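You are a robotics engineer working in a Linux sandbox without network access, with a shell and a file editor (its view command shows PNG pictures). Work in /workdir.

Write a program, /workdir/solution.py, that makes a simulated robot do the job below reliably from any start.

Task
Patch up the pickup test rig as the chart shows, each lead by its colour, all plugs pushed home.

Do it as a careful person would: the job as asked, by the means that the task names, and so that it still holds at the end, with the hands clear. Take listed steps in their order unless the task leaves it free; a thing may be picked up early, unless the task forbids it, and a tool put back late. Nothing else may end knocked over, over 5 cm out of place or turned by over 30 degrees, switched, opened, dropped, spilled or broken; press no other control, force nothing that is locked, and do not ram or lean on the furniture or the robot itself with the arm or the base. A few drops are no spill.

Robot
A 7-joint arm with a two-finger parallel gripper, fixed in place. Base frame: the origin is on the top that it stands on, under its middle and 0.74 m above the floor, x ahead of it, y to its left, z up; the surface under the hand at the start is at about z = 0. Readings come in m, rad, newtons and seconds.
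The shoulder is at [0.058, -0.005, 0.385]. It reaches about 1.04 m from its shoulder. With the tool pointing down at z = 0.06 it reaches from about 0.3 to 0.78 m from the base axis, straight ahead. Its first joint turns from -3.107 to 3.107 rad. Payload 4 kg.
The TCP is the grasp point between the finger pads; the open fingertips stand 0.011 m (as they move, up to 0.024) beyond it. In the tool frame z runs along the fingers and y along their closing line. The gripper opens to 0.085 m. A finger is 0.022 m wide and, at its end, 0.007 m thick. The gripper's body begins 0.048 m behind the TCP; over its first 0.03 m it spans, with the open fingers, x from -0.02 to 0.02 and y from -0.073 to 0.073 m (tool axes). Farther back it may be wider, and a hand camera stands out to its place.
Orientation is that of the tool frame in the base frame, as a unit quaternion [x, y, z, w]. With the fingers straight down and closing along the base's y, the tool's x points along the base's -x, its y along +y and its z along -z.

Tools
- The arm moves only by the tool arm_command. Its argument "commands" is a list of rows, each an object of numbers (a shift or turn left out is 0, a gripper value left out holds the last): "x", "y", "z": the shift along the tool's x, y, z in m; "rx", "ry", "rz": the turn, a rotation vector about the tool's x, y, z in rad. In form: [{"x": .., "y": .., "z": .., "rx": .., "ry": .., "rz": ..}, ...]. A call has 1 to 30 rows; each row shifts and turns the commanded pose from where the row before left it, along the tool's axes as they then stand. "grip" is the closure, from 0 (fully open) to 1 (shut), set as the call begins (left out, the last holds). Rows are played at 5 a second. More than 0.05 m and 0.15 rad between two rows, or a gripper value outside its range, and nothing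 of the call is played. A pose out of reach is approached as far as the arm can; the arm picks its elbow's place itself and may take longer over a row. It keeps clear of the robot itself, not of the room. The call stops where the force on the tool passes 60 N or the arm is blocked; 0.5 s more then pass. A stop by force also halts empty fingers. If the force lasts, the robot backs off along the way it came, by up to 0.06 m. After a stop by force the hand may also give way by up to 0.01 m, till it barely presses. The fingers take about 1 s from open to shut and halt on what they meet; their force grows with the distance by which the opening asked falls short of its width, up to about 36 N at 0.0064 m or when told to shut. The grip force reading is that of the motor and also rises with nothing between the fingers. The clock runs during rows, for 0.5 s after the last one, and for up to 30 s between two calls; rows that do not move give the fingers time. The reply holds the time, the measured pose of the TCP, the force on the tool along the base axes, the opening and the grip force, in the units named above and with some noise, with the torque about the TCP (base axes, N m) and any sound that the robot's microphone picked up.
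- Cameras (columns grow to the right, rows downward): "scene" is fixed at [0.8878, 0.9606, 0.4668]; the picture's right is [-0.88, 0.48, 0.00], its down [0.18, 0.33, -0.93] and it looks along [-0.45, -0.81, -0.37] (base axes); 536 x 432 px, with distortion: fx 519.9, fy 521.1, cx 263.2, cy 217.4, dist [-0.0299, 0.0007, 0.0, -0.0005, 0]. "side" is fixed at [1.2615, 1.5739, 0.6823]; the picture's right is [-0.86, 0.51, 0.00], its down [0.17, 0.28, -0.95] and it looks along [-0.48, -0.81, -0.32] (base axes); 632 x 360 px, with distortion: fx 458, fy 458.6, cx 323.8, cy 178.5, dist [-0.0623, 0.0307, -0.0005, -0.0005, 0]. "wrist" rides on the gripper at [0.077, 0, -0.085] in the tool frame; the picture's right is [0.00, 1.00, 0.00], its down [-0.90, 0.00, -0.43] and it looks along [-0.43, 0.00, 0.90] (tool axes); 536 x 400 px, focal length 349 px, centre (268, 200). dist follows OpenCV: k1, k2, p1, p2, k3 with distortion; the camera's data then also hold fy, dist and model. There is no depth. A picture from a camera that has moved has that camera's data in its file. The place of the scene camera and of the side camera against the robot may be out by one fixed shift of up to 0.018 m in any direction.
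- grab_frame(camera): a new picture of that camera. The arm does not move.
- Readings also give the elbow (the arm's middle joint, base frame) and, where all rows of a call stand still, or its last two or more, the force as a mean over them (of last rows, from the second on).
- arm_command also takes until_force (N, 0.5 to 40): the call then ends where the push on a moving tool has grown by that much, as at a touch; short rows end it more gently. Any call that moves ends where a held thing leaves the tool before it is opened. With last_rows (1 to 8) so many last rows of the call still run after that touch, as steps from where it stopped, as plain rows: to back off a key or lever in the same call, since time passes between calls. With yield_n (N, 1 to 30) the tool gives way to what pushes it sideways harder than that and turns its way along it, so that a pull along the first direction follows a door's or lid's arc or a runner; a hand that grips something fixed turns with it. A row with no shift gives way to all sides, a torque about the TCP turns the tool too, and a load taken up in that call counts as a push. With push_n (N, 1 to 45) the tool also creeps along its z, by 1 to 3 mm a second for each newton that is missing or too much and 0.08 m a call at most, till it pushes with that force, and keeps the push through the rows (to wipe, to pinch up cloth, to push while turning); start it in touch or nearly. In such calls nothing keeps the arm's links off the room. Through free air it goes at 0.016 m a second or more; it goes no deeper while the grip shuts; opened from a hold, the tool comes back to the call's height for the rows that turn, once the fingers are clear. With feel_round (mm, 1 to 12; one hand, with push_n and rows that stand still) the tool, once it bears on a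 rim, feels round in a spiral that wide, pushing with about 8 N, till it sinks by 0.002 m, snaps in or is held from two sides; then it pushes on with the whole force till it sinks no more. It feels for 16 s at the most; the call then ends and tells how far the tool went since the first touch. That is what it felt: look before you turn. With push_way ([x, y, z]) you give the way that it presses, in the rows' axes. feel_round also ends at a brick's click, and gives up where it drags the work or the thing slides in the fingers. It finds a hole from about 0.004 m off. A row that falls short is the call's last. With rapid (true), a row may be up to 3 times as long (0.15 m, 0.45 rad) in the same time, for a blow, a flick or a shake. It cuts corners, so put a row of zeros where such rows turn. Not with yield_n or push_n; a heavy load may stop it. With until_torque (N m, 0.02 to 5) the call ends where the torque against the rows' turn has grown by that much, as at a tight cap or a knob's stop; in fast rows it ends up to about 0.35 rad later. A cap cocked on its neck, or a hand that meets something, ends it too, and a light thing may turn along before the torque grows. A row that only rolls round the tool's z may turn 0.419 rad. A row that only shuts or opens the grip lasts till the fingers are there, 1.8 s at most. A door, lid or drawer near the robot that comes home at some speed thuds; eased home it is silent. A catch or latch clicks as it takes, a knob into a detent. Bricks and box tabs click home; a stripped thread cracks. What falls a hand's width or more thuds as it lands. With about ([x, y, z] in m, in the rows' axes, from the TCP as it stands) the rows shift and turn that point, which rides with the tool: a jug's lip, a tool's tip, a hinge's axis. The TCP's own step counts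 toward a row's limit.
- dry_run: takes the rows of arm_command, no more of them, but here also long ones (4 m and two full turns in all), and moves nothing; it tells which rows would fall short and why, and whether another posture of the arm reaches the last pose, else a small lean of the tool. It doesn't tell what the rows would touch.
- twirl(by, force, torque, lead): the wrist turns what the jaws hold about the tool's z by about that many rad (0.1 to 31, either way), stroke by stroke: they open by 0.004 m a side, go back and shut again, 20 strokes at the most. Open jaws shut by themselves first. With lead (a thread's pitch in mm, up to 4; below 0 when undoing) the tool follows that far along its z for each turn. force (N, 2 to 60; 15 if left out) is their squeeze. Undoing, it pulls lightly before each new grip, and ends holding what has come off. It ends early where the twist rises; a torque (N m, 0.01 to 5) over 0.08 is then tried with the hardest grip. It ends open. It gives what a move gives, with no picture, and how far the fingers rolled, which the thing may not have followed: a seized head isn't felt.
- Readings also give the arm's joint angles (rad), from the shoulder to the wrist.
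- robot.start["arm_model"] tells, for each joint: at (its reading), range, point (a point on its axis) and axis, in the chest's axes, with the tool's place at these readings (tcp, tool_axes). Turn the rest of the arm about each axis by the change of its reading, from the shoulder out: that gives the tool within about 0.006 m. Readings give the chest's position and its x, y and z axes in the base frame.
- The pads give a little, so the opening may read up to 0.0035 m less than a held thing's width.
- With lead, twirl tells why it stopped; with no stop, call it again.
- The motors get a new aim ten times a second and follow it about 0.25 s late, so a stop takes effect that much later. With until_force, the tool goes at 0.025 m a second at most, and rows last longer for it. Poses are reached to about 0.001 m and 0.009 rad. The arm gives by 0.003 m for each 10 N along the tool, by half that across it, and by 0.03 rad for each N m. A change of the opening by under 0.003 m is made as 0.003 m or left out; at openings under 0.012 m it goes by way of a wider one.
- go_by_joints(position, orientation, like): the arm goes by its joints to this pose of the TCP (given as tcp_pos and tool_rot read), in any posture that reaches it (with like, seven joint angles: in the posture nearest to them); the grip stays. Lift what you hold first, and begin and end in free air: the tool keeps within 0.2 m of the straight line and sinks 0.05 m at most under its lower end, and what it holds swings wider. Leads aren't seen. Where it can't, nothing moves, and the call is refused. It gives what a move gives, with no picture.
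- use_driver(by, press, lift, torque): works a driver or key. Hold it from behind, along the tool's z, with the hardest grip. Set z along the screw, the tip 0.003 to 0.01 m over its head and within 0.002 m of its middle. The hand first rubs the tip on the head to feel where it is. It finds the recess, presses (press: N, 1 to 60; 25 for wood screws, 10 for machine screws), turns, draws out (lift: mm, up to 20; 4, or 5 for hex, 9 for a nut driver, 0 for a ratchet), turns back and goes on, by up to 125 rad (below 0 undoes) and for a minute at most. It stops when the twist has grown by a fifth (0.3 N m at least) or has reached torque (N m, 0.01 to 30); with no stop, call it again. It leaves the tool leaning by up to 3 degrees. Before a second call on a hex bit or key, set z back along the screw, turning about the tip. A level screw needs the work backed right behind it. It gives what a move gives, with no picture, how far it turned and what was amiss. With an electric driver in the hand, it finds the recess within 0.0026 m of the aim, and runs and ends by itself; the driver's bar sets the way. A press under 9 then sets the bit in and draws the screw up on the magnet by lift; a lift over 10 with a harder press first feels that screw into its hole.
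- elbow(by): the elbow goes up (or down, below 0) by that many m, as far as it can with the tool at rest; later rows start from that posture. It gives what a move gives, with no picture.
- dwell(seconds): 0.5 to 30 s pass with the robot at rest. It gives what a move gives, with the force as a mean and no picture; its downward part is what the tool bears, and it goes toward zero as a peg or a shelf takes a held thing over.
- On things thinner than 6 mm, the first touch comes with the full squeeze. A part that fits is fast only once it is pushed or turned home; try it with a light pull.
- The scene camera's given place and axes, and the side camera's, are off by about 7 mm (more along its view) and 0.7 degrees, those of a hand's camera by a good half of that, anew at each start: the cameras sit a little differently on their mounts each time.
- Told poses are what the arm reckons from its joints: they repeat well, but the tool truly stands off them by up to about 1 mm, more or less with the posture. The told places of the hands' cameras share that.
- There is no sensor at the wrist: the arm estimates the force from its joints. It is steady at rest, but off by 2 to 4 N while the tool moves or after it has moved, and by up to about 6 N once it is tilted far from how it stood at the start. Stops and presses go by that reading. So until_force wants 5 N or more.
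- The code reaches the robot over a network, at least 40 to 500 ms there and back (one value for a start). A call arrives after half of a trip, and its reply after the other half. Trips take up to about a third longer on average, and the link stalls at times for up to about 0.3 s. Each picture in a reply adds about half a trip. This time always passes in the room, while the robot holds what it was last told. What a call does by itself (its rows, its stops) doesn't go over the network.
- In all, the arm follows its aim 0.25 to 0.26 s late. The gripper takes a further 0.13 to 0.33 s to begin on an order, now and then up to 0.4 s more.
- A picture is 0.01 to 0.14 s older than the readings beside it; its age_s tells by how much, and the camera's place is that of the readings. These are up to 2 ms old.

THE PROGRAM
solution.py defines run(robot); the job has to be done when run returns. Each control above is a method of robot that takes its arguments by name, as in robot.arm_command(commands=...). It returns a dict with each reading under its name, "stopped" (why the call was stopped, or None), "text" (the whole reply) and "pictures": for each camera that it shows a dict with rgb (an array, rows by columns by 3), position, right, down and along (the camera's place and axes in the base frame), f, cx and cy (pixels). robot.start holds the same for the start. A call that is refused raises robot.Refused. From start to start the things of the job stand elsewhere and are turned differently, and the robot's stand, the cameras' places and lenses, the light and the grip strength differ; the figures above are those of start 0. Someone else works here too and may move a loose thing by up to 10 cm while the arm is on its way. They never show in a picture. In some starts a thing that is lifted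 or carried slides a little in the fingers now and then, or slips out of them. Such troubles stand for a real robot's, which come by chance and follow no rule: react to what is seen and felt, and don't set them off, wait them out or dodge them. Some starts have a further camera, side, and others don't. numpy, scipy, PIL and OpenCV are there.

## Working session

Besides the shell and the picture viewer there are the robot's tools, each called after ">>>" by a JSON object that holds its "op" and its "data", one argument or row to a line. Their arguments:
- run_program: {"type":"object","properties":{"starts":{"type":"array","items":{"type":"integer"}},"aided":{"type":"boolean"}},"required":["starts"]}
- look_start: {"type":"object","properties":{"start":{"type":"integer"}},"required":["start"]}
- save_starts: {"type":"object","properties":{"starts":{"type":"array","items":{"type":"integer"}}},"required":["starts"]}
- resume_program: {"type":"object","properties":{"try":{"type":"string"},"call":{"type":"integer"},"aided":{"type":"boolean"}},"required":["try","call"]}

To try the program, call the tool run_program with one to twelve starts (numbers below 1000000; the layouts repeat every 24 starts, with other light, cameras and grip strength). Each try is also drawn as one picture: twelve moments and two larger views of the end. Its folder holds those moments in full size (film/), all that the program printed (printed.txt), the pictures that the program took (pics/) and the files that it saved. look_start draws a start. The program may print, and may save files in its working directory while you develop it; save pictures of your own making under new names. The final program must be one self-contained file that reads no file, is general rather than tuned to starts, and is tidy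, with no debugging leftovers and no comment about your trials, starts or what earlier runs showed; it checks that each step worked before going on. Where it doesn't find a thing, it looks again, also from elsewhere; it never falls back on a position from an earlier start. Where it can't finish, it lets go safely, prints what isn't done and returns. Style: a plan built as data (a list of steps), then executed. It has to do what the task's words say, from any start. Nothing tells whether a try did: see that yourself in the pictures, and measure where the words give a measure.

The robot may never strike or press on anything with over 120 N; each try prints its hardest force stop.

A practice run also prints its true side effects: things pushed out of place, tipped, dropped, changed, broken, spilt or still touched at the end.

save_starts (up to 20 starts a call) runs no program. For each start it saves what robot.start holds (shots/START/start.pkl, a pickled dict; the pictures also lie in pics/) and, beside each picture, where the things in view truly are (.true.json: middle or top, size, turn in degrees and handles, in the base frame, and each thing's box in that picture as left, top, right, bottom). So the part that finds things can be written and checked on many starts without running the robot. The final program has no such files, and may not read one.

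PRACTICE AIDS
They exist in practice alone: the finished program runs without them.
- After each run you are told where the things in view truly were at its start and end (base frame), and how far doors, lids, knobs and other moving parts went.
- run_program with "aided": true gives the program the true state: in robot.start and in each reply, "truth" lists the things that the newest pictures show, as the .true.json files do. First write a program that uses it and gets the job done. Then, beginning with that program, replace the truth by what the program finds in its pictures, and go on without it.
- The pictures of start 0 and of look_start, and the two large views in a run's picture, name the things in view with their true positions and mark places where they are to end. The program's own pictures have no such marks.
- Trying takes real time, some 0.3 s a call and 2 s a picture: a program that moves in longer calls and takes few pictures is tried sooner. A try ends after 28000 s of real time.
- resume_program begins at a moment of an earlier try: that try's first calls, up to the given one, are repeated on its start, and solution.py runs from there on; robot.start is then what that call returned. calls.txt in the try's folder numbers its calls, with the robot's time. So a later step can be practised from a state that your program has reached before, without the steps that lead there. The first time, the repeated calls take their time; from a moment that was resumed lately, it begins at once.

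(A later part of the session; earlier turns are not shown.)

```bash
cd /workdir && cat src/p1.py && cat src/dev.py
```

```text
"""Patch up the pickup test rig as its chart shows.

The hand camera finds the rig, its sockets, the chart and the leads. A lead is lifted by one
plug, its free end is laid on a clear part of the table, and both plugs are then pushed home.

Rig axes: a runs along the face from the first socket to the last, d out of the face, z up.
Plug axes: x runs from the cord to the pin and begins at the pin's tip, z is up.
A hand pose is (x, y, z, yaw, lean x, lean y); the camera looks the way of the yaw.
"""
import contextlib
import itertools

import cv2
import numpy as np
from scipy import ndimage
from scipy.optimize import least_squares
from scipy.spatial.transform import Rotation

# The robot.
SHOULDER = np.array([0.06, 0.0, 0.385])
POLE = np.array([-0.055, 0.155])
WRIST_BACK = 0.3095
WRIST_RANGE = (0.258, 0.715)
TWIST_RANGE = (-2 * np.pi - 0.3, 0.3)
FINGER_TIP = 0.024
FULL_OPENING = 0.0865
CAMERA_AT = np.array([0.0769, 0.0, -0.0852])
CAMERA_AXES = np.array([[0, 1, 0], [-0.9027, 0, -0.4303], [-0.4303, 0, 0.9027]]).T
DOWN = np.diag([-1.0, 1.0, -1.0])
UP = np.array([0.0, 0.0, 1.0])

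# The rig and its leads.
RIG_HALF, RIG_DEPTH, RIG_HEIGHT = 0.22, 0.107, 0.086
SOCKET_Z = 0.042
SOCKET_A = (np.arange(12) - 5.5) * 0.036
PIN, BODY_END, PLUG_END, BODY_RADIUS = 0.014, 0.041, 0.05, 0.0055
CORD, CORD_RADIUS = 0.29, 0.002

# The handling.
OPENINGS, RELEASE = (0.026, 0.018), 0.02
HOVER, STAND_OFF, TRAVEL = 0.06, 0.008, 0.11
REGRASP, HOME, TRIES = 1.4, 0.0025, 4
HANG, STRETCHED, TOUCH_DOWN, LAID = 0.4, 0.335, 0.33, 0.28


class Trouble(Exception):
    """A step did not work out."""


# ---------------------------------------------------------------- geometry

def grid(*axes):
    return np.stack(np.meshgrid(*axes, indexing="ij"), -1).reshape(-1, len(axes))


def wrap(angle):
    return (angle + np.pi) % (2 * np.pi) - np.pi


def unit(vector):
    return vector / np.linalg.norm(vector, axis=-1, keepdims=True)


def heading(yaw):
    return np.array([np.cos(yaw), np.sin(yaw), 0.0])


def bearing(vector):
    return np.arctan2(vector[..., 1], vector[..., 0])


def turn(x=0.0, y=0.0, z=0.0):
    return Rotation.from_rotvec([x, y, z]).as_matrix()


def axes_of(poses):
    """Tool axes (as columns) of one pose or of many."""
    poses = np.asarray(poses, float)
    zero = np.zeros(poses.shape[:-1])
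    lean = Rotation.from_rotvec(np.stack([poses[..., 4], poses[..., 5], zero], -1))
    yaw = Rotation.from_rotvec(np.stack([zero, zero, poses[..., 3]], -1))
    return (lean * yaw).as_matrix() @ DOWN


def hand_axes(yaw, tilt=0.0, roll=0.0):
    """Tool axes over a level plug: tilted towards its pin, and rolled about it."""
    return turn(z=yaw) @ turn(x=roll) @ turn(y=-tilt) @ DOWN


def pose_of(position, axes, near=0.0):
    """The pose with these tool axes; of its yaws the one next to near."""
    swing = np.cross(-UP, axes[:, 2])
    size = np.linalg.norm(swing)
    lean = swing * np.arctan2(size, -axes[2, 2]) / max(size, 1e-12)
    yaw = bearing(-(turn(*-lean) @ axes[:, 0]))
    return np.r_[position, near + wrap(yaw - near), lean[:2]]


def shifted(pose, by):
    return pose + np.concatenate([by, np.zeros_like(by)], -1)


def drawn_back(pose, distance):
    """The pose moved back along the fingers."""
    return shifted(pose, -distance * axes_of(pose)[:, 2])


def wrist_of(poses):
    """The wrist's middle as seen from the shoulder."""
    poses = np.asarray(poses)
    return poses[..., :3] - WRIST_BACK * axes_of(poses)[..., 2] - SHOULDER


def reach_margin(poses):
    wrist = wrist_of(poses)
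    far = np.linalg.norm(wrist, axis=-1)
    aside = np.hypot(wrist[..., 0], wrist[..., 1])
    return np.minimum(np.minimum(far - WRIST_RANGE[0], WRIST_RANGE[1] - far), aside - 0.13)


def twist_of(poses):
    """The yaw against the way the arm points, which the last joint has to supply."""
    return np.asarray(poses)[..., 3] - bearing(wrist_of(poses))


def windings(pose):
    """The pose with each of the full turns that the last joint allows."""
    turned = [pose + [0, 0, 0, 2 * np.pi * n, 0, 0] for n in range(-3, 4)]
    return [p for p in turned if TWIST_RANGE[0] <= twist_of(p) <= TWIST_RANGE[1]]


def within_reach(poses):
    """The poses, leaned towards or away from the shoulder as far as their reach needs it."""
    poses = np.array(poses, float)
    for _ in range(12):
        short = np.clip(-reach_margin(poses), 0, 0.03)
        if not np.any(short > 2e-4):
            break
        wrist = wrist_of(poses)
        way = bearing(wrist) + np.pi * (np.linalg.norm(wrist, axis=-1) > 0.6)
        poses[..., 4] -= np.sin(way) * short / WRIST_BACK
        poses[..., 5] += np.cos(way) * short / WRIST_BACK
    return poses


def within_twist(poses):
    """The poses, turned as little as the last joint's range needs it."""
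    poses = np.array(poses, float)
    poses[..., 3] += np.clip(twist_of(poses), *TWIST_RANGE) - twist_of(poses)
    return poses


def outline(*sections):
    """Points on a solid that is given by its sections (z, x from, x to, y from, y to)."""
    points = []
    for first, second in zip(sections, sections[1:]):
        count = 2 + int(abs(first[0] - second[0]) / (0.008 if second[0] > -0.09 else 0.03))
        for z, x0, x1, y0, y1 in np.linspace(first, second, count):
            points.append(grid([x0, (x0 + x1) / 2, x1], [y0, (y0 + y1) / 2, y1], [z]))
    return np.vstack(points)


def finger_points(opening):
    """Points on the finger at the tool's +y and on its links."""
    h = opening / 2
    tip = FINGER_TIP - 0.013 * max(0.0, (opening - 0.02) / 0.065) ** 2
    return outline((tip, -0.011, 0.011, h, h + 0.007),
                   (tip - 0.024, -0.011, 0.011, h, h + 0.013),
                   (tip - 0.038, -0.0135, 0.0135, h, h + 0.019),
                   (tip - 0.054, -0.014, 0.014, h, h + 0.033),
                   (-0.048, -0.02, 0.02, 0.0, max(0.056, h + 0.033)),
                   (-0.066, -0.02, 0.02, 0.0, max(0.068, h + 0.031)),
                   (-0.08, -0.02, 0.02, 0.0, max(0.066, h + 0.031)))


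HAND_BODY = np.vstack([
    outline((-0.078, -0.03, 0.03, -0.04, 0.04), (-0.15, -0.038, 0.038, -0.038, 0.038),
            (-0.31, -0.04, 0.04, -0.04, 0.04)),
    outline((-0.074, 0.054, 0.1, -0.022, 0.022), (-0.12, 0.06, 0.11, -0.022, 0.022)),
    outline((-0.15, 0.04, 0.078, -0.046, 0.046), (-0.19, 0.04, 0.078, -0.046, 0.046))])


def hand_points(opening):
    finger = finger_points(opening)
    return np.vstack([finger, finger * [1, -1, 1], HAND_BODY])


def box_distance(points, low, high):
    out = np.maximum(np.asarray(low) - points, points - np.asarray(high))
    return np.linalg.norm(np.maximum(out, 0), axis=-1) + np.minimum(out.max(-1), 0)


def stand_distance(points):
    """Distance from the robot's own plate, column and pole."""
    plate = box_distance(points, [-0.09, -0.145, -1], [0.122, 0.212, 0.108])
    column = np.hypot(points[..., 0] - SHOULDER[0], points[..., 1]) - 0.06
    column = np.maximum(column, points[..., 2] - 0.45)
    pole = np.linalg.norm(points[..., :2] - POLE, axis=-1) - 0.05
    return np.minimum(plate, np.minimum(column, pole))


def rig_axes(yaw):
    """Rows: the rig's a, d and z. The yaw is the way that a plug is pushed in."""
    c, s, zero = np.cos(yaw), np.sin(yaw), np.zeros_like(yaw)
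    rows = ([s, -c, zero], [-c, -s, zero], [zero, zero, zero + 1])
    return np.stack([np.stack(row, -1) for row in rows], -2)


class Rig:
    """Where the rig stands, which sockets are filled, and what the hand must keep clear of."""

    def __init__(self, x, y, yaw):
        self.filled = {}
        self.place(x, y, yaw)

    def place(self, x, y, yaw):
        self.origin, self.yaw, self.axes = np.array([x, y, 0.0]), yaw, rig_axes(yaw)

    def world(self, points):
        return np.asarray(points, float) @ self.axes + self.origin

    def local(self, points):
        return (np.asarray(points, float) - self.origin) @ self.axes.T

    def socket(self, index, out=0.0):
        return self.world([SOCKET_A[index], out, SOCKET_Z])

    def solid_distance(self, points):
        """Distance from the rig's case and from what stands on it."""
        local = self.local(points)
        case = box_distance(local, [-RIG_HALF, -RIG_DEPTH, -1], [RIG_HALF, 0, RIG_HEIGHT])
        pickups = box_distance(local, [-0.216, -0.092, 0], [0.09, -0.014, 0.104])
        switch = box_distance(local, [0.12, -0.075, 0], [0.165, -0.03, 0.13])
        return np.minimum(case, np.minimum(pickups, switch))

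    def distance(self, points, but=None):
        """Distance from all that stands above the table, but the plug in one socket."""
        local = self.local(points)
        near = np.minimum(self.solid_distance(points), stand_distance(points) - 0.004)
        ledge = box_distance(local, [-0.27, -1, -1], [0.27, -0.125, 0.1])
        sheet = local @ [0, 0.92, 0.39] + 0.08
        sheet = np.maximum(sheet, np.maximum(np.abs(local[..., 0]) - 0.29, local[..., 2] - 0.37))
        back = np.minimum(box_distance(local, [-1, -1, -1], [1, -0.17, 0.3]), 0.68 - local[..., 0])
        near = np.min([near, ledge, sheet, back], 0)
        for index in self.filled:
            if index != but:
                off = local - [SOCKET_A[index], 0, SOCKET_Z]
                off[..., 1] = np.maximum(off[..., 1] - (PLUG_END - PIN), 0)
                near = np.minimum(near, np.linalg.norm(off, axis=-1) - BODY_RADIUS)
        return near

    def clearance(self, poses, opening, but=None):
        """The hand's least distance from anything, for each pose; the tips may near the table."""
        poses, points = np.atleast_2d(poses), hand_points(opening)
        world = points @ axes_of(poses).transpose(0, 2, 1) + poses[:, None, :3]
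        table = world[..., 2] + np.where(points[:, 2] > 0, 0.02, -0.004)
        return np.minimum(self.distance(world, but), table).min(1)


# ================================================================ development aids
import pickle, time as _time, os as _os, traceback as _tb, sys as _sys
_log = open("log.txt", "w"); _T0 = _time.time(); _N = [0]; _J = [None]; _D = [0]
np.set_printoptions(precision=4, suppress=True, linewidth=200)
def log(*a): print(*a, file=_log, flush=True)
def _loc(p):
    j = _J[0]
    return np.round(j.rig.local(p) if j.rig is not None else p, 4).tolist()
class Spy:
    def __init__(s, r): s.r = r; s.start = r.start; s.Refused = r.Refused; s.n = 0
    def __getattr__(s, name):
        def f(**k):
            s.n += 1
            try: r = getattr(s.r, name)(**k)
            except s.r.Refused as e:
                log("    #%d REFUSED" % s.n, name, str(e)[:300], np.round(k.get("position", []), 3), np.round(k.get("like", []), 2)); raise
            if name == "grab_frame":
                d = dict(r["pictures"][k["camera"]]); d.pop("rgb"); j = _J[0]
                d["width"] = j.arm.width(); d["mount"] = j.mount; d["truth"] = r.get("truth"); d["wood"] = j.wood
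                d["rig"] = None if j.rig is None else (j.rig.origin[0], j.rig.origin[1], j.rig.yaw, dict(j.rig.filled))
                d["held"] = None if j.held is None else (j.held.plug.colour, j.held.tip.copy(), j.held.way.copy())
                fr = _sys._getframe(); names = []
                while fr: names.append(fr.f_code.co_name); fr = fr.f_back
                d["by"] = [n for n in names if hasattr(Job, n) and n not in ("picture", "view")][:2]
                pickle.dump(d, open("p%03d.pkl" % s.n, "wb")); log("    #%d picture" % s.n, d["by"])
            elif name == "dry_run":
                if r.get("would fall short"): log("    #%d dry:" % s.n, r["would fall short"][:200])
            else:
                log("    #%d t=%.0f n=%d adz=%s F=%s w=%.4f q=%s %s %s" % (s.n, r["t"], len(k.get("commands", [])), _loc(r["tcp_pos"]), r["contact_force"], r["gripper_width"], np.round(r["joint angles"], 1).tolist(), (r["stopped"] or "")[:110], r.get("heard", "")))
            return r
        return f
_init = Job.__init__
def _init2(self, robot): _J[0] = self; _init(self, Spy(robot))
Job.__init__ = _init2
def _fmt(x):
    if isinstance(x, Grasp): return "G(%s at %s yaw %.2f tilt %.2f lean %s op %.3f hold %.2f cost %.2f tip %s)" % (x.plug.colour, _loc(x.plug.middle), wrap(bearing(x.plug.way) - _J[0].rig.yaw), np.arctan2(x.way[2], abs(x.way[0])), np.round(x.pose[4:], 2), x.opening, x.hold, x.cost, np.round(x.tip, 4)) + ("" if x.direct else " INDIRECT") + (" CORD" if x.plug.radius < 0.004 else "")
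    if isinstance(x, np.ndarray): return str(np.round(x, 4).tolist()) if x.size < 8 else "arr"
    if isinstance(x, dict) and len(x) and not isinstance(next(iter(x)), str): return " ".join("%s:%s" % (k, _fmt(v)) for k, v in x.items())
    if isinstance(x, (tuple, list)): return "(" + ", ".join(map(_fmt, x[:6])) + ")"
    if isinstance(x, (float, np.floating)): return "%.4f" % x
    if isinstance(x, (Picture, Rig, Table)) or callable(x): return "_"
    return str(x)[:140]
def _wrap(owner, name, enter=True):
    f = getattr(owner, name, None) if owner else globals().get(name)
    if f is None: return
    def g(*a, **k):
        args = _fmt(a[1:] if owner else a)
        if enter: log(" " * _D[0] + ">", name, args)
        _D[0] += 1
        try: r = f(*a, **k)
        except Trouble as t: _D[0] -= 1; log(" " * _D[0] + "!", name, t); raise
        except Exception: log(_tb.format_exc()); raise
        _D[0] -= 1
        if r is not None or not enter: log(" " * _D[0] + "=", name, "" if enter else args, _fmt(r))
        return r
    setattr(owner, name, g) if owner else globals().__setitem__(name, g)
for _n in "locate_rig measure_rig read_chart survey plug_in close_in search take hang lay_towards_socket swing_to_socket insert push_home let_go recover unplug take_at_socket put_down inspect retire".split(): _wrap(Job, _n)
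for _n in "pin_at touch_down seats".split(): _wrap(Job, _n, False)
for _n in "find_rig fit_socket_row seat_of read_chart order_of_leads".split(): _wrap(None, _n, False)
_corr = Grasp.correct
def _corr2(self, picture):
    t, w = self.tip.copy(), self.way.copy(); _corr(self, picture)
    log(" " * _D[0] + "= correct d=%s tip=%s tilt %.3f -> %.3f" % (np.round((self.tip - t) * 1e3, 1), np.round(self.tip * 1e3, 1), np.arctan2(w[2], -w[0]), np.arctan2(self.way[2], -self.way[0])))
Grasp.correct = _corr2
_cal = calibrate
def calibrate(s, rig):
    r = _cal(s, rig); log("  = calibrate", ["%d:%d-%d" % (len(x[1]), min(x[1], default=-1), max(x[1], default=-1)) for x in s], np.round(r[0] * 1e3, 1), "%.2f" % r[1], rig.origin[:2], "%.4f" % rig.yaw); return r
_run = run
def run(robot):
    _run(robot); log("END real %.0f" % (_time.time() - _T0))
```

```bash
cd /workdir && cat src/p2.py
```

```text
# ---------------------------------------------------------------- pictures

# Colours as (log red/green, log green/blue), counted from the colour of the table's wood.
HUES = {"white": (-0.18, -0.31), "red": (0.83, -0.21), "yellow": (0.0, 0.72),
        "blue": (-0.58, -0.89), "green": (-0.73, 0.15), "purple": (0.32, -1.04)}


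def ramp(value, low, high):
    return np.clip((value - low) / (high - low), 0, 1)


def tones_of(rgb):
    """Log brightness and the two log colour ratios."""
    c = np.log(rgb.astype(np.float32) + 12)
    return np.stack([c.mean(-1), c[..., 0] - c[..., 1], c[..., 1] - c[..., 2]], -1)


def wood_tone(tones):
    """The table's tone among these, or None if too little of it is there."""
    light, red, yellow = tones.T
    tones = tones[(red < 1.2 * yellow) & (red > 0.25 * yellow) & (red + yellow > 0.3)
                  & (light > 4.0)]
    if len(tones) < 60:
        return None
    warmth = tones[:, 1] + tones[:, 2]
    return np.median(tones[warmth > 0.75 * np.percentile(warmth, 90)], 0)


class Picture:
    """One picture. mount is the camera's error (shift and turn in its own axes)."""

    def __init__(self, data, mount=None, wood=None):
        self.rgb = np.asarray(data["rgb"])
        self.size = np.array(self.rgb.shape[1::-1])
        self.focal = np.array([data["f"], data.get("fy", data["f"])])
        self.centre = np.array([data["cx"], data["cy"]]) - 0.5
        self.dist = np.asarray(data.get("dist", np.zeros(5)), float)
        self.told = (np.asarray(data["position"], float),
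                     np.array([data["right"], data["down"], data["along"]], float).T)
        self.set_mount(np.zeros(6) if mount is None else mount)
        self.hidden = np.zeros(self.rgb.shape[:2], np.uint8)
        tones = tones_of(self.rgb)
        table = grid(np.arange(-0.2, 0.9, 0.01), np.arange(-0.7, 0.8, 0.01), [0.0])
        radius = np.hypot(table[:, 0], table[:, 1])
        table = table[(radius > 0.2) & (radius < (0.65 if wood is None else 0.95))]
        own = wood_tone(self.sample(tones, table[self.shows(table)]))
        self.wood = next(w for w in (own, wood, np.array([5.0, 0.22, 0.38])) if w is not None)
        self.tones = (tones - self.wood).astype(np.float32)
        self.maps = {}

    def set_mount(self, mount):
        self.position = self.told[0] + self.told[1] @ mount[:3]
        self.axes = self.told[1] @ turn(*mount[3:])

    def tool(self):
        """The tool's position and axes when a hand camera's picture was taken."""
        axes = self.told[1] @ CAMERA_AXES.T
        return self.told[0] - axes @ CAMERA_AT, axes

    def project(self, points):
        seen = (points - self.position) @ self.axes
        flat = seen[..., :2] / np.maximum(seen[..., 2:], 1e-4)
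        r2 = np.minimum((flat ** 2).sum(-1, keepdims=True), 1.5)
        return flat * (1 + r2 * (self.dist[0] + r2 * self.dist[1])) * self.focal + self.centre

    def onto(self, pixels, point, normal):
        """Where the rays through a hand camera's pixels meet a plane."""
        rays = np.c_[(np.atleast_2d(pixels) - self.centre) / self.focal, np.ones(np.size(pixels) // 2)]
        rays = rays @ self.axes.T
        return self.position + rays * ((point - self.position) @ normal / (rays @ normal))[:, None]

    def sample(self, image, points):
        """The image's values where these points appear."""
        pixels = np.clip(self.project(points), -1, self.size).astype(np.float32).reshape(-1, 2)
        count = len(pixels)
        pixels = np.pad(pixels, ((0, 1024 - count % 1024), (0, 0))).reshape(-1, 1024, 2)
        values = cv2.remap(image, pixels, None, cv2.INTER_LINEAR, borderMode=cv2.BORDER_REPLICATE)
        return values.reshape(-1, *image.shape[2:])[:count].reshape(
            points.shape[:-1] + image.shape[2:])

    def shows(self, points):
        pixels = self.project(points)
        inside = ((pixels >= 1) & (pixels <= self.size - 2)).all(-1)
        return inside & (self.sample(self.hidden, points) == 0)

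    def cover(self, points, margin=3):
        """The part of the picture that a convex solid with these points covers."""
        mask = np.zeros_like(self.hidden)
        points = points[(points - self.position) @ self.axes[:, 2] > 0.015]
        if len(points) > 2:
            hull = cv2.convexHull(np.clip(self.project(points), -9000, 9000).astype(np.int32))
            cv2.fillConvexPoly(mask, hull, 255)
        return cv2.dilate(mask, np.ones((2 * margin + 1,) * 2, np.uint8))

    def hide_fingers(self, opening):
        position, axes = self.tool()
        finger = finger_points(opening)
        for side, (low, high) in itertools.product((1, -1), ((-0.02, 0.03), (-0.07, -0.012))):
            part = finger[(finger[:, 2] > low) & (finger[:, 2] < high)] * [1, side, 1]
            if high < 0:
                part[:, 1] = side * np.maximum(np.abs(part[:, 1]), opening / 2 * 0.6)
            self.hidden |= self.cover(part @ axes.T + position, margin=10)

    def colour(self, name):
        """How much each pixel looks like a lead's colour, or like "black", from 0 to 1."""
        if name not in self.maps:
            light, hue = self.tones[..., 0], self.tones[..., 1:]
            if name == "black":
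                vivid = np.max([self.colour(c) for c in HUES if c != "white"], 0)
                share = ramp(-light, 0.35, 0.85) * (1 - vivid)
            else:
                size = np.hypot(*HUES[name])
                way = np.array(HUES[name]) / size
                along, across = hue @ way, np.abs(hue @ [-way[1], way[0]])
                if name == "white":
                    share = ramp(along, 0.14, 0.27) * ramp(-across, -0.15, -0.08)
                    share *= ramp(light, -0.4, -0.1) * ramp(-along, -0.65, -0.5)
                else:
                    share = ramp(along, 0.18 + 0.12 * size, 0.18 + 0.4 * size)
                    share *= ramp(0.45 * along - across, -0.05, 0.05)
            self.maps[name] = share.astype(np.float32)
        return self.maps[name]


# ---------------------------------------------------------------- the rig

def rig_looks():
    """Points on and round the rig: place, the way they face, tone, its spread, weight."""
    green = (-0.47, -0.25, -0.31, 0.25, 0.05, 0.08, 1.0)
    cream = (-0.12, -0.05, -0.11, 0.25, 0.04, 0.06, 0.7)
    gold = (0.1, -0.1, 0.05, 0.35, 0.12, 0.3, 1.5)
    wood = (0.0, 0.0, 0.0, 0.25, 0.04, 0.07, 0.5)
    black = (-0.8, -0.19, -0.28, 0.35, 0.06, 0.1, 1.0)
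    span, top = np.linspace, [RIG_HEIGHT]
    parts = [(grid(span(-0.12, 0.205, 10), [-0.008, -0.098], top), (0, 0, 1), green),
             (grid([0.175, 0.213], [-0.02, -0.05, -0.08], top), (0, 0, 1), green),
             (grid(span(-0.21, 0.21, 10), [0], [0.02, 0.07]), (0, 1, 0), cream),
             (grid([-0.22], [-0.02, -0.09], [0.02, 0.07]), (-1, 0, 0), black),
             (grid([0.22], [-0.02, -0.09], [0.02, 0.07]), (1, 0, 0), black),
             (grid([-0.205, -0.185], span(-0.08, -0.03, 3), [0.1]), (0, 0, 1), gold),
             (grid([-0.16, -0.138], span(-0.08, -0.03, 3), [0.1]), (0, 0, 1), black),
             (grid(span(-0.2, 0.2, 10), [0.03], [0]), (0, 1, 1), wood),
             (grid([-0.228], span(-0.1, -0.01, 4), top), (0, 0, 1), wood),
             (grid([0.228], span(-0.1, -0.01, 4), top), (0, 0, 1), wood),
             (grid([-0.26], span(-0.1, 0, 4), [0]), (-1, 0, 1), wood),
             (grid([0.26], span(-0.1, 0, 4), [0]), (1, 0, 1), wood)]
    return np.array([(*point, *way, *tone) for points, way, tone in parts for point in points])


def rig_match(picture, places):
    """How well the picture agrees with the rig standing at each place (x, y, yaw)."""
    looks, axes = rig_looks(), rig_axes(places[:, 2])
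    points = looks[:, :3] @ axes + (places * [1, 1, 0])[:, None]
    sight = picture.position - points
    facing = (sight * (looks[:, 3:6] @ axes)).sum(-1) > 0.1 * np.linalg.norm(sight, axis=-1)
    tones = picture.sample(cv2.GaussianBlur(picture.tones, (0, 0), 1.0), points)
    like = np.exp(-0.5 * (((tones - looks[:, 6:9]) / looks[:, 9:12]) ** 2).sum(-1))
    return ((like - 0.2) * looks[:, 12] * (facing & picture.shows(points))).sum(1)


def climb(score, starts, steps):
    """Improve each start on ever finer grids; returns the places and their scores."""
    places = np.atleast_2d(starts)
    offsets = grid(*[np.arange(-2, 3)] * places.shape[1])
    offsets = offsets[np.argsort(np.abs(offsets).sum(1), kind="stable")]
    for step in steps:
        tried = places[:, None] + offsets * step
        scores = score(tried.reshape(-1, places.shape[1])).reshape(len(places), -1)
        places = tried[np.arange(len(places)), scores.argmax(1)]
    return places, scores.max(1)


def find_rig(pictures):
    """The rig's rough place (x, y, yaw), or None."""
    def score(places):
        parts = np.array_split(places, 1 + len(places) // 3000)
        return np.concatenate([sum(rig_match(p, part) for p in pictures) for part in parts])

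    tops = grid(np.arange(-0.3, 0.85, 0.025), np.arange(-0.7, 0.85, 0.025), [RIG_HEIGHT])
    radius = np.hypot(tops[:, 0], tops[:, 1])
    tops = tops[(radius > 0.22) & (radius < 0.85)]
    likely = np.zeros(len(tops), bool)
    for picture in pictures:
        tones = cv2.GaussianBlur(picture.tones, (0, 0), 1.0)
        dark = ((tones[..., 1] < -0.17) & (tones[..., 0] < -0.15)).astype(np.uint8)
        dark = cv2.dilate(dark, np.ones((7, 7), np.uint8))
        likely |= picture.shows(tops) & (picture.sample(dark, tops) > 0)
    if not likely.any():
        return None
    places = np.array([[*(top - heading(yaw) * RIG_DEPTH / 2)[:2], yaw] for top in tops[likely]
                       for yaw in np.arange(48) * np.pi / 24])
    steps = [np.array([s, s, 4 * s]) for s in (0.008, 0.004, 0.002)]
    places, scores = climb(score, places[np.argsort(-score(places))[:12]], steps)
    return places[scores.argmax()] if scores.max() > 10 else None


def spot_contrast(picture, rig_axes_, points):
    """How much darker than a ring round it each point of the rig's face is."""
    angles = np.arange(8) * np.pi / 4
    ring = 0.0045 * np.c_[np.cos(angles), np.zeros(8), np.sin(angles)] @ rig_axes_
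    light = np.ascontiguousarray(picture.tones[..., 0])
    around = np.sort(picture.sample(light, points[..., None, :] + ring), -1)
    return around[..., 1] - picture.sample(light, points)


def find_hole(picture, rig, index, reach):
    """A socket's middle on the rig's face, looked for within reach of where it should be."""
    span = np.arange(-reach, reach + 1e-6, 0.0005)
    points = rig.socket(index) + grid(span, [0], span) @ rig.axes
    contrast = spot_contrast(picture, rig.axes, points)
    middle, light = points[contrast.argmax()], np.ascontiguousarray(picture.tones[..., 0])
    if contrast.max() < 0.22:
        return None
    patch = grid(np.linspace(-1, 1, 21), [0], np.linspace(-1, 1, 21))
    patch = 0.004 * patch[np.linalg.norm(patch, axis=1) <= 1] @ rig.axes
    for _ in range(3):
        values = picture.sample(light, middle + patch)
        weight = np.maximum(0.6 * np.percentile(values, 80) + 0.4 * values.min() - values, 0)
        middle = middle + weight @ patch / (weight.sum() + 1e-9)
    return middle


def fit_socket_row(picture, place):
    """The place (x, y, yaw) near this one at which the rig's sockets show best as dark spots,
    and how many of them do."""
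    span = np.arange(-9, 10)
    changes = grid(span * 0.001, span * 0.001, span * 0.005)
    places = place + np.c_[changes[:, :2] @ rig_axes(place[2])[:2, :2], changes[:, 2]]
    holes = grid(SOCKET_A, [0], [SOCKET_Z]) @ rig_axes(places[:, 2]) + (places * [1, 1, 0])[:, None]
    contrast = spot_contrast(picture, rig_axes(place[2]), holes) * picture.shows(holes)
    best = np.clip(contrast, -0.1, 0.3).sum(1).argmax()
    return places[best], (contrast[best] > 0.08).sum()


def sight_holes(picture, rig, reach):
    """The pixel of each empty socket that the picture shows."""
    found = {}
    for index in range(len(SOCKET_A)):
        around = rig.socket(index) + grid([-0.008, 0.008], [0], [-0.008, 0.008]) @ rig.axes
        if index not in rig.filled and picture.shows(around).all():
            middle = find_hole(picture, rig, index, reach)
            if middle is not None:
                found[index] = picture.project(middle)
    return found


def calibrate(sightings, rig):
    """Fit the rig's place and the camera's mount to sightings [(picture, {socket: pixel})]."""
    def misfit(values):
        rig.place(*values[6:9])
        sway = values[9:].reshape(-1, 3)
        errors = [values[:3] / 0.003, values[3:6] / 0.006, sway.ravel() / 0.0005]
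        for (picture, pixels), shift in zip(sightings, sway):
            picture.set_mount(values[:6])
            holes = np.array([rig.socket(index) for index in pixels]) + shift
            errors.append((picture.project(holes) - list(pixels.values())).ravel() / 0.25)
        return np.concatenate(errors)

    first = np.r_[np.zeros(6), rig.origin[:2], rig.yaw, np.zeros(3 * len(sightings))]
    values = least_squares(misfit, first, x_scale=0.001).x
    values = least_squares(misfit, values, x_scale=0.001, loss="soft_l1", f_scale=2).x
    return values[:6], np.sqrt(np.mean(misfit(values) ** 2))


# ---------------------------------------------------------------- the chart

def read_chart(picture, rig):
    """Which two sockets each colour joins, from the chart's row of dots; None if unclear."""
    rise = np.array([0, -0.42, 0.91])
    cells = grid(np.arange(0.36, -0.04, -0.001), np.arange(-0.33, 0.33, 0.001))
    local = np.array([0, -0.17, 0.07]) + cells[:, :1] * rise + cells[:, 1:] * [1, 0, 0]
    points = rig.world(local).reshape(400, -1, 3)
    seen, dots = picture.shows(points), []
    for colour in HUES:
        if colour != "white":
            share = picture.sample(picture.colour(colour), points) * seen
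            fill = cv2.GaussianBlur(share, (0, 0), 4.5)
            for _ in range(2):
                row, column = np.unravel_index(fill[:230].argmax(), fill[:230].shape)
                if fill[row, column] < 0.45:
                    return None
                dots.append((column, row, colour))
                cv2.circle(fill, (int(column), int(row)), 25, 0, -1)
    columns, rows, colours = zip(*sorted(dots))
    line = np.polyfit(columns, rows, 1)
    gaps = np.diff(columns)
    slots = np.r_[0, np.cumsum(np.round(gaps / np.median(gaps)))].astype(int)
    spacing = np.polyfit(slots, columns, 2)
    if (np.abs(np.polyval(line, columns) - rows).max() > 5 or slots[-1] >= len(SOCKET_A)
            or np.abs(np.polyval(spacing, slots) - columns).max() > 4 or len(set(slots)) < 10):
        return None

    # The white dots are outlines. They fill the gaps, and as many slots at the ends as are left.
    light = picture.sample(np.ascontiguousarray(picture.tones[..., 0]), points)
    circle = np.exp(1j * np.arange(16) * np.pi / 8)

    def outlined(slot):
        column = np.polyval(spacing, slot)
        middles = grid(np.arange(-4, 5), np.arange(-4, 5)) @ [1, 1j]
        middles = middles + column + 1j * np.polyval(line, column)
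        radii = np.median(gaps) * np.array([0.08, 0.18, 0.3])
        spots = middles[:, None, None] + radii[:, None] * circle
        inner, edge, outer = ndimage.map_coordinates(
            light, [spots.imag, spots.real], order=1, mode="nearest").transpose(1, 0, 2)
        return np.percentile(np.minimum(inner, outer) - edge, 35, axis=1).max()

    fits = [min(outlined(k - first) for k in range(len(SOCKET_A)) if k - first not in slots)
            for first in range(len(SOCKET_A) - slots[-1])]
    first = int(np.argmax(fits))
    if fits[first] < 0.02 + 1.5 * max([0.0] + sorted(fits)[:-1]):
        return None
    named = dict(zip(slots + first, colours))
    return {colour: [k for k in range(len(SOCKET_A)) if named.get(k, "white") == colour]
            for colour in HUES}


# ---------------------------------------------------------------- the leads

def plug_looks():
    """Points (x, y, height of the surface) on a plug's body, beside it, ahead, on its boot."""
    body = grid(-np.linspace(PIN + 0.0013, BODY_END - 0.0022, 9), np.linspace(-0.0042, 0.0042, 5))
    body = np.c_[body, np.sqrt(BODY_RADIUS ** 2 - body[:, 1] ** 2)]
    beside = grid(-np.linspace(PIN + 0.002, BODY_END - 0.002, 6), [-0.007, 0.007], [0.0])
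    ahead = grid([-PIN + 0.0015, -PIN + 0.004], [-0.0035, 0.0035], [0.0043])
    boot = grid(-np.linspace(BODY_END + 0.0015, PLUG_END - 0.001, 4), [-0.0015, 0.0015], [0.003])
    return body, beside, ahead, boot


def plug_shares(picture, colour, tips, ways):
    """For plugs with these tips and ways: the colour on, beside and ahead of the body, and
    the black of the boot. Each is a share from 0 to 1."""
    sight = picture.position - (tips - 0.028 * ways)
    ahead = (sight * ways).sum(-1, keepdims=True)
    front = sight - ahead * ways
    front /= np.linalg.norm(front, axis=-1, keepdims=True)
    shares = []
    for part, (points, name) in enumerate(zip(plug_looks(), (colour, colour, colour, "black"))):
        up = np.where(ahead > 0, -front, front) if part == 2 else front
        axes = np.stack([ways, np.cross(front, ways), up], 1)
        shares.append(picture.sample(picture.colour(name), points @ axes + tips[:, None]).mean(1))
    return np.array(shares)


def plug_score(shares):
    return np.array([1.0, -0.35, -0.3, 0.6]) @ shares


class Plug:
    """A plug: its colour, its pin's tip, and the way that it points. A piece of cord that is
    to be gripped counts as a thin plug."""

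    def __init__(self, colour, tip, way, radius=BODY_RADIUS):
        self.colour, self.tip, self.way, self.radius = colour, tip, way, radius
        self.middle = tip - way * (PIN + BODY_END) / 2


def fit_lying_plugs(picture, colour, middles):
    """The plugs of this colour that lie on the table near these middles."""
    def lines(places):
        ways = np.c_[np.cos(places[:, 2]), np.sin(places[:, 2]), np.zeros(len(places))]
        return places * [1, 1, 0] + UP * BODY_RADIUS + ways * (PIN + BODY_END) / 2, ways

    def score(places):
        return plug_score(plug_shares(picture, colour, *lines(places)))

    starts = []
    for middle in middles:
        tried = np.array([[*(middle + heading(yaw) * slide)[:2], yaw]
                          for yaw in np.arange(32) * np.pi / 16 for slide in (-0.007, 0, 0.007)])
        starts.append(tried[score(tried).argmax()])
    steps = [np.array([s, s, 40 * s]) for s in (0.002, 0.001, 0.0004)]
    places, scores = climb(score, starts, steps)
    tips, ways = lines(places)
    body, beside, _, boot = plug_shares(picture, colour, tips, ways)
    plugs = []
    for k in np.argsort(-scores):
        plug = Plug(colour, tips[k], ways[k])
        whole = picture.shows(tips[k] - np.outer([PIN, 0.03, PLUG_END], ways[k])).all()
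        if whole and body[k] > 0.6 and boot[k] > 0.3 and beside[k] < 0.65 and scores[k] > 0.8:
            if all(np.linalg.norm(plug.middle - other.middle) > 0.0095 for other in plugs):
                plugs.append(plug)
    return plugs


def body_ends(picture, colour, tip, way):
    """For a plug that should have this tip and way: by how much the front and the rear end of
    its body appear shifted along it, and how sharp they are."""
    hue = (0.5 if colour == "white" else 0.15, *HUES[colour])
    tint = np.ascontiguousarray(picture.tones @ unit(np.array(hue, np.float32)))
    side = unit(np.cross(picture.position - tip, way))
    axes = np.array([way, side, np.cross(way, side)])
    shifts = np.arange(-0.009, 0.009, 0.0001)
    rim = np.array([-0.0035, -0.0028, 0.0028, 0.0035])
    front = np.c_[np.full(4, 0.0005 - PIN), rim, np.sqrt(BODY_RADIUS ** 2 - rim ** 2)]
    rear = grid([-BODY_END - 0.0002], [-0.001, 0.0, 0.001], [0.0042])
    found = []
    for edge, inward in ((front, -1), (rear, 1)):
        points = tip + edge @ axes + shifts[:, None, None] * way
        step = sum(picture.sample(tint, points + inward * gap * way).mean(1)
                   - picture.sample(tint, points - inward * gap * way).mean(1)
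                   for gap in (0.0003, 0.0007, 0.0012)) / 3
        found.append((shifts[step.argmax()], step.max()))
    return np.array(found).T


def seat_of(picture, rig, socket, colour):
    """By how much a plug of this colour stands out of the socket; None if it isn't there."""
    skews, outs = grid(np.arange(-0.3, 0.31, 0.02), np.arange(0, 0.0125, 0.001)).T
    ways = np.c_[np.cos(rig.yaw + skews), np.sin(rig.yaw + skews), 0 * skews]
    tips = rig.socket(socket) + ways * (PIN - outs)[:, None]
    shares = plug_shares(picture, colour, tips, ways)
    best = (shares[0] - 0.35 * shares[1] + 0.6 * shares[3]).argmax()
    if shares[0, best] < 0.4 or shares[3, best] < 0.25:
        return None
    (_, shift), _ = body_ends(picture, colour, tips[best], ways[best])
    return outs[best] - shift


def side_offset(picture, tip, way):
    """How far to its left a held plug appears, from the mirror line of its boot."""
    side = unit(np.cross(picture.position - tip, way))
    light = np.ascontiguousarray(picture.tones[..., 0])
    shifts = np.arange(-0.002, 0.00201, 0.00005)
    half = grid(-np.linspace(BODY_END - 0.008, BODY_END + 0.006, 15), np.linspace(0.001, 0.011, 26))
    middles = tip + half[:, :1] * way + shifts[:, None, None] * side
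    left, right = (picture.sample(light, middles + sign * half[:, 1:] * side) for sign in (1, -1))
    likeness = [np.corrcoef(np.diff(a), np.diff(b))[0, 1] for a, b in zip(left, right)]
    return shifts[np.argmax(likeness)] * side


class Table:
    """What was last seen on the table round the rig, in cells along the rig's a and d."""

    CELL = 0.0015
    UNSEEN, BARE, OTHER = 0, 1, 2
    CODES = {colour: 3 + k for k, colour in enumerate(HUES)}

    def __init__(self, rig):
        self.rig, self.plugs = rig, []
        a, d = np.arange(-0.63, 0.63, self.CELL), np.arange(-0.26, 0.47, self.CELL)
        self.corner = np.array([a[0], d[0]])
        self.points = rig.world(grid(a, d, [0.003])).reshape(len(a), len(d), 3)
        self.free = rig.distance(self.points) > -0.002
        self.cells = np.zeros((len(a), len(d)), np.uint8)
        self.outdate()

    def outdate(self):
        """Nothing counts as just seen any more."""
        self.latest, self.fresh = [], np.zeros(self.cells.shape, bool)

    def at(self, points, layer=None):
        index = np.rint((self.rig.local(points)[..., :2] - self.corner) / self.CELL).astype(int)
        index = np.clip(index, 0, np.array(self.cells.shape) - 1)
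        return (self.cells if layer is None else layer)[index[..., 0], index[..., 1]]

    def hide_solids(self, picture):
        span = np.linspace
        case = grid(span(-RIG_HALF, RIG_HALF, 12), [-RIG_DEPTH, 0], [0, RIG_HEIGHT])
        pickups = grid([-0.216, -0.12], [-0.092, -0.014], [0.104])
        chart = grid(span(-0.27, 0.27, 12), [-0.14, -0.33], [0, 0.1])
        plate = grid(span(-0.09, 0.12, 6), span(-0.14, 0.21, 8), [0.06, 0.108])
        column = grid([0.01, 0.11], [-0.05, 0.05], span(0.1, 0.45, 12))
        for solid in (*map(self.rig.world, (case, pickups, chart)), plate, column):
            picture.hidden |= picture.cover(solid, margin=1)

    def update(self, picture):
        """Take in a hand camera's picture. latest are the plugs in it, fresh the cells."""
        self.hide_solids(picture)
        sight = picture.position - self.points
        seen = self.free & picture.shows(self.points)
        seen &= np.linalg.norm(sight, axis=-1) < min(0.62, 2.2 * picture.position[2])
        tones = picture.sample(cv2.GaussianBlur(picture.tones, (0, 0), 0.8), self.points)
        woody = (np.abs(tones[..., 1]) < 0.14) & (np.abs(tones[..., 2]) < 0.24)
        cells = np.where(woody & (tones[..., 0] > -0.95), self.BARE, self.OTHER)
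        found = []
        for colour, code in self.CODES.items():
            share = picture.sample(picture.colour(colour), self.points) * seen
            cells[share > 0.4] = code
            thick = cv2.GaussianBlur(share, (0, 0), 0.004 / self.CELL)
            peaks = np.argwhere((thick > 0.56) & (thick == ndimage.maximum_filter(thick, 7)))
            peaks = peaks[np.argsort(-thick[tuple(peaks.T)])[:40]]
            if len(peaks):
                found += fit_lying_plugs(picture, colour, self.points[tuple(peaks.T)])
        self.cells[seen] = cells[seen]
        found = [plug for plug in found if not self.is_plugged(plug, picture)]
        self.latest, self.fresh = found, ndimage.binary_erosion(seen | ~self.free, iterations=8)
        self.plugs = found + [
            old for old in self.plugs if not self.at(old.middle, self.fresh) and not any(
                new.colour == old.colour and np.linalg.norm(new.middle - old.middle) < 0.02
                for new in found)]

    def is_plugged(self, plug, picture):
        """Is this only the image of a plug that sits in a socket?"""
        pixel = picture.project(plug.middle)
        size = picture.focal[0] / np.linalg.norm(plug.middle - picture.position)
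        return any(np.linalg.norm(picture.project(self.rig.socket(index, 0.0135)) - pixel)
                   < 0.012 * size for index, colour in self.rig.filled.items()
                   if colour == plug.colour)

    def of_colour(self, colour):
        return [plug for plug in self.plugs if plug.colour == colour]

    def cord_pieces(self, colour):
        """The straight pieces of a lead's cord."""
        points, pieces = self.points[self.cells == self.CODES[colour]], []
        for middle in points[::10]:
            near = points[np.linalg.norm(points - middle, axis=1) < 0.018]
            if len(near) > 25:
                spread, ways = np.linalg.eigh(np.cov(near.T))
                if spread[1] < 0.0022 ** 2 and spread[2] > 0.009 ** 2:
                    tip = near.mean(0) + ways[:, 2] * (PIN + BODY_END) / 2
                    pieces.append(Plug(colour, tip, ways[:, 2], CORD_RADIUS))
        return pieces

    def forget(self, colour):
        """The lead has been moved."""
        self.plugs = [plug for plug in self.plugs if plug.colour != colour]
        own = ndimage.binary_dilation(self.cells == self.CODES[colour], iterations=6)
        self.cells[own & np.isin(self.cells, (self.OTHER, self.CODES[colour]))] = self.BARE

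    def lies_over(self, upper, lower):
        """The share of their crossings at which one lead lies over the other."""
        def near(colour):
            labels, _ = ndimage.label(self.cells == self.CODES[colour], np.ones((3, 3)))
            long = (np.bincount(labels.ravel())[labels] > 45) & (labels > 0)
            return ndimage.binary_dilation(long, iterations=3)

        labels, crossings = ndimage.label(near(upper) & near(lower))
        count = 0
        for middle in ndimage.center_of_mass(labels > 0, labels, range(1, crossings + 1)):
            a, d = np.rint(middle).astype(int)
            core = self.cells[a - 1:a + 2, d - 1:d + 2]
            count += (core == self.CODES[upper]).sum() > (core == self.CODES[lower]).sum()
        return count / max(crossings, 1)

    def spots(self, middle=None, radius=0.0):
        """Points spread over the open table, or over its part round a middle."""
        spots = self.rig.world(grid(np.arange(-0.56, 0.57, 0.02), np.arange(-0.12, 0.41, 0.02), [0]))
        spots = spots[self.rig.distance(spots + 0.005 * UP) > 0.01]
        if middle is None:
            return spots
        return spots[np.linalg.norm((spots - middle)[:, :2], axis=1) < radius]

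    def room(self):
        """For each cell, how far it is to anything but bare table."""
        taken = ndimage.binary_opening(self.cells == self.OTHER, iterations=2)
        taken |= (self.cells > self.OTHER) | (self.cells == self.UNSEEN) | ~self.free
        for socket in self.rig.filled:
            taken |= np.linalg.norm(self.points - self.rig.socket(socket, 0.08), axis=-1) < 0.08
        taken[[0, -1]] = taken[:, [0, -1]] = True
        return ndimage.distance_transform_edt(~taken) * self.CELL
```

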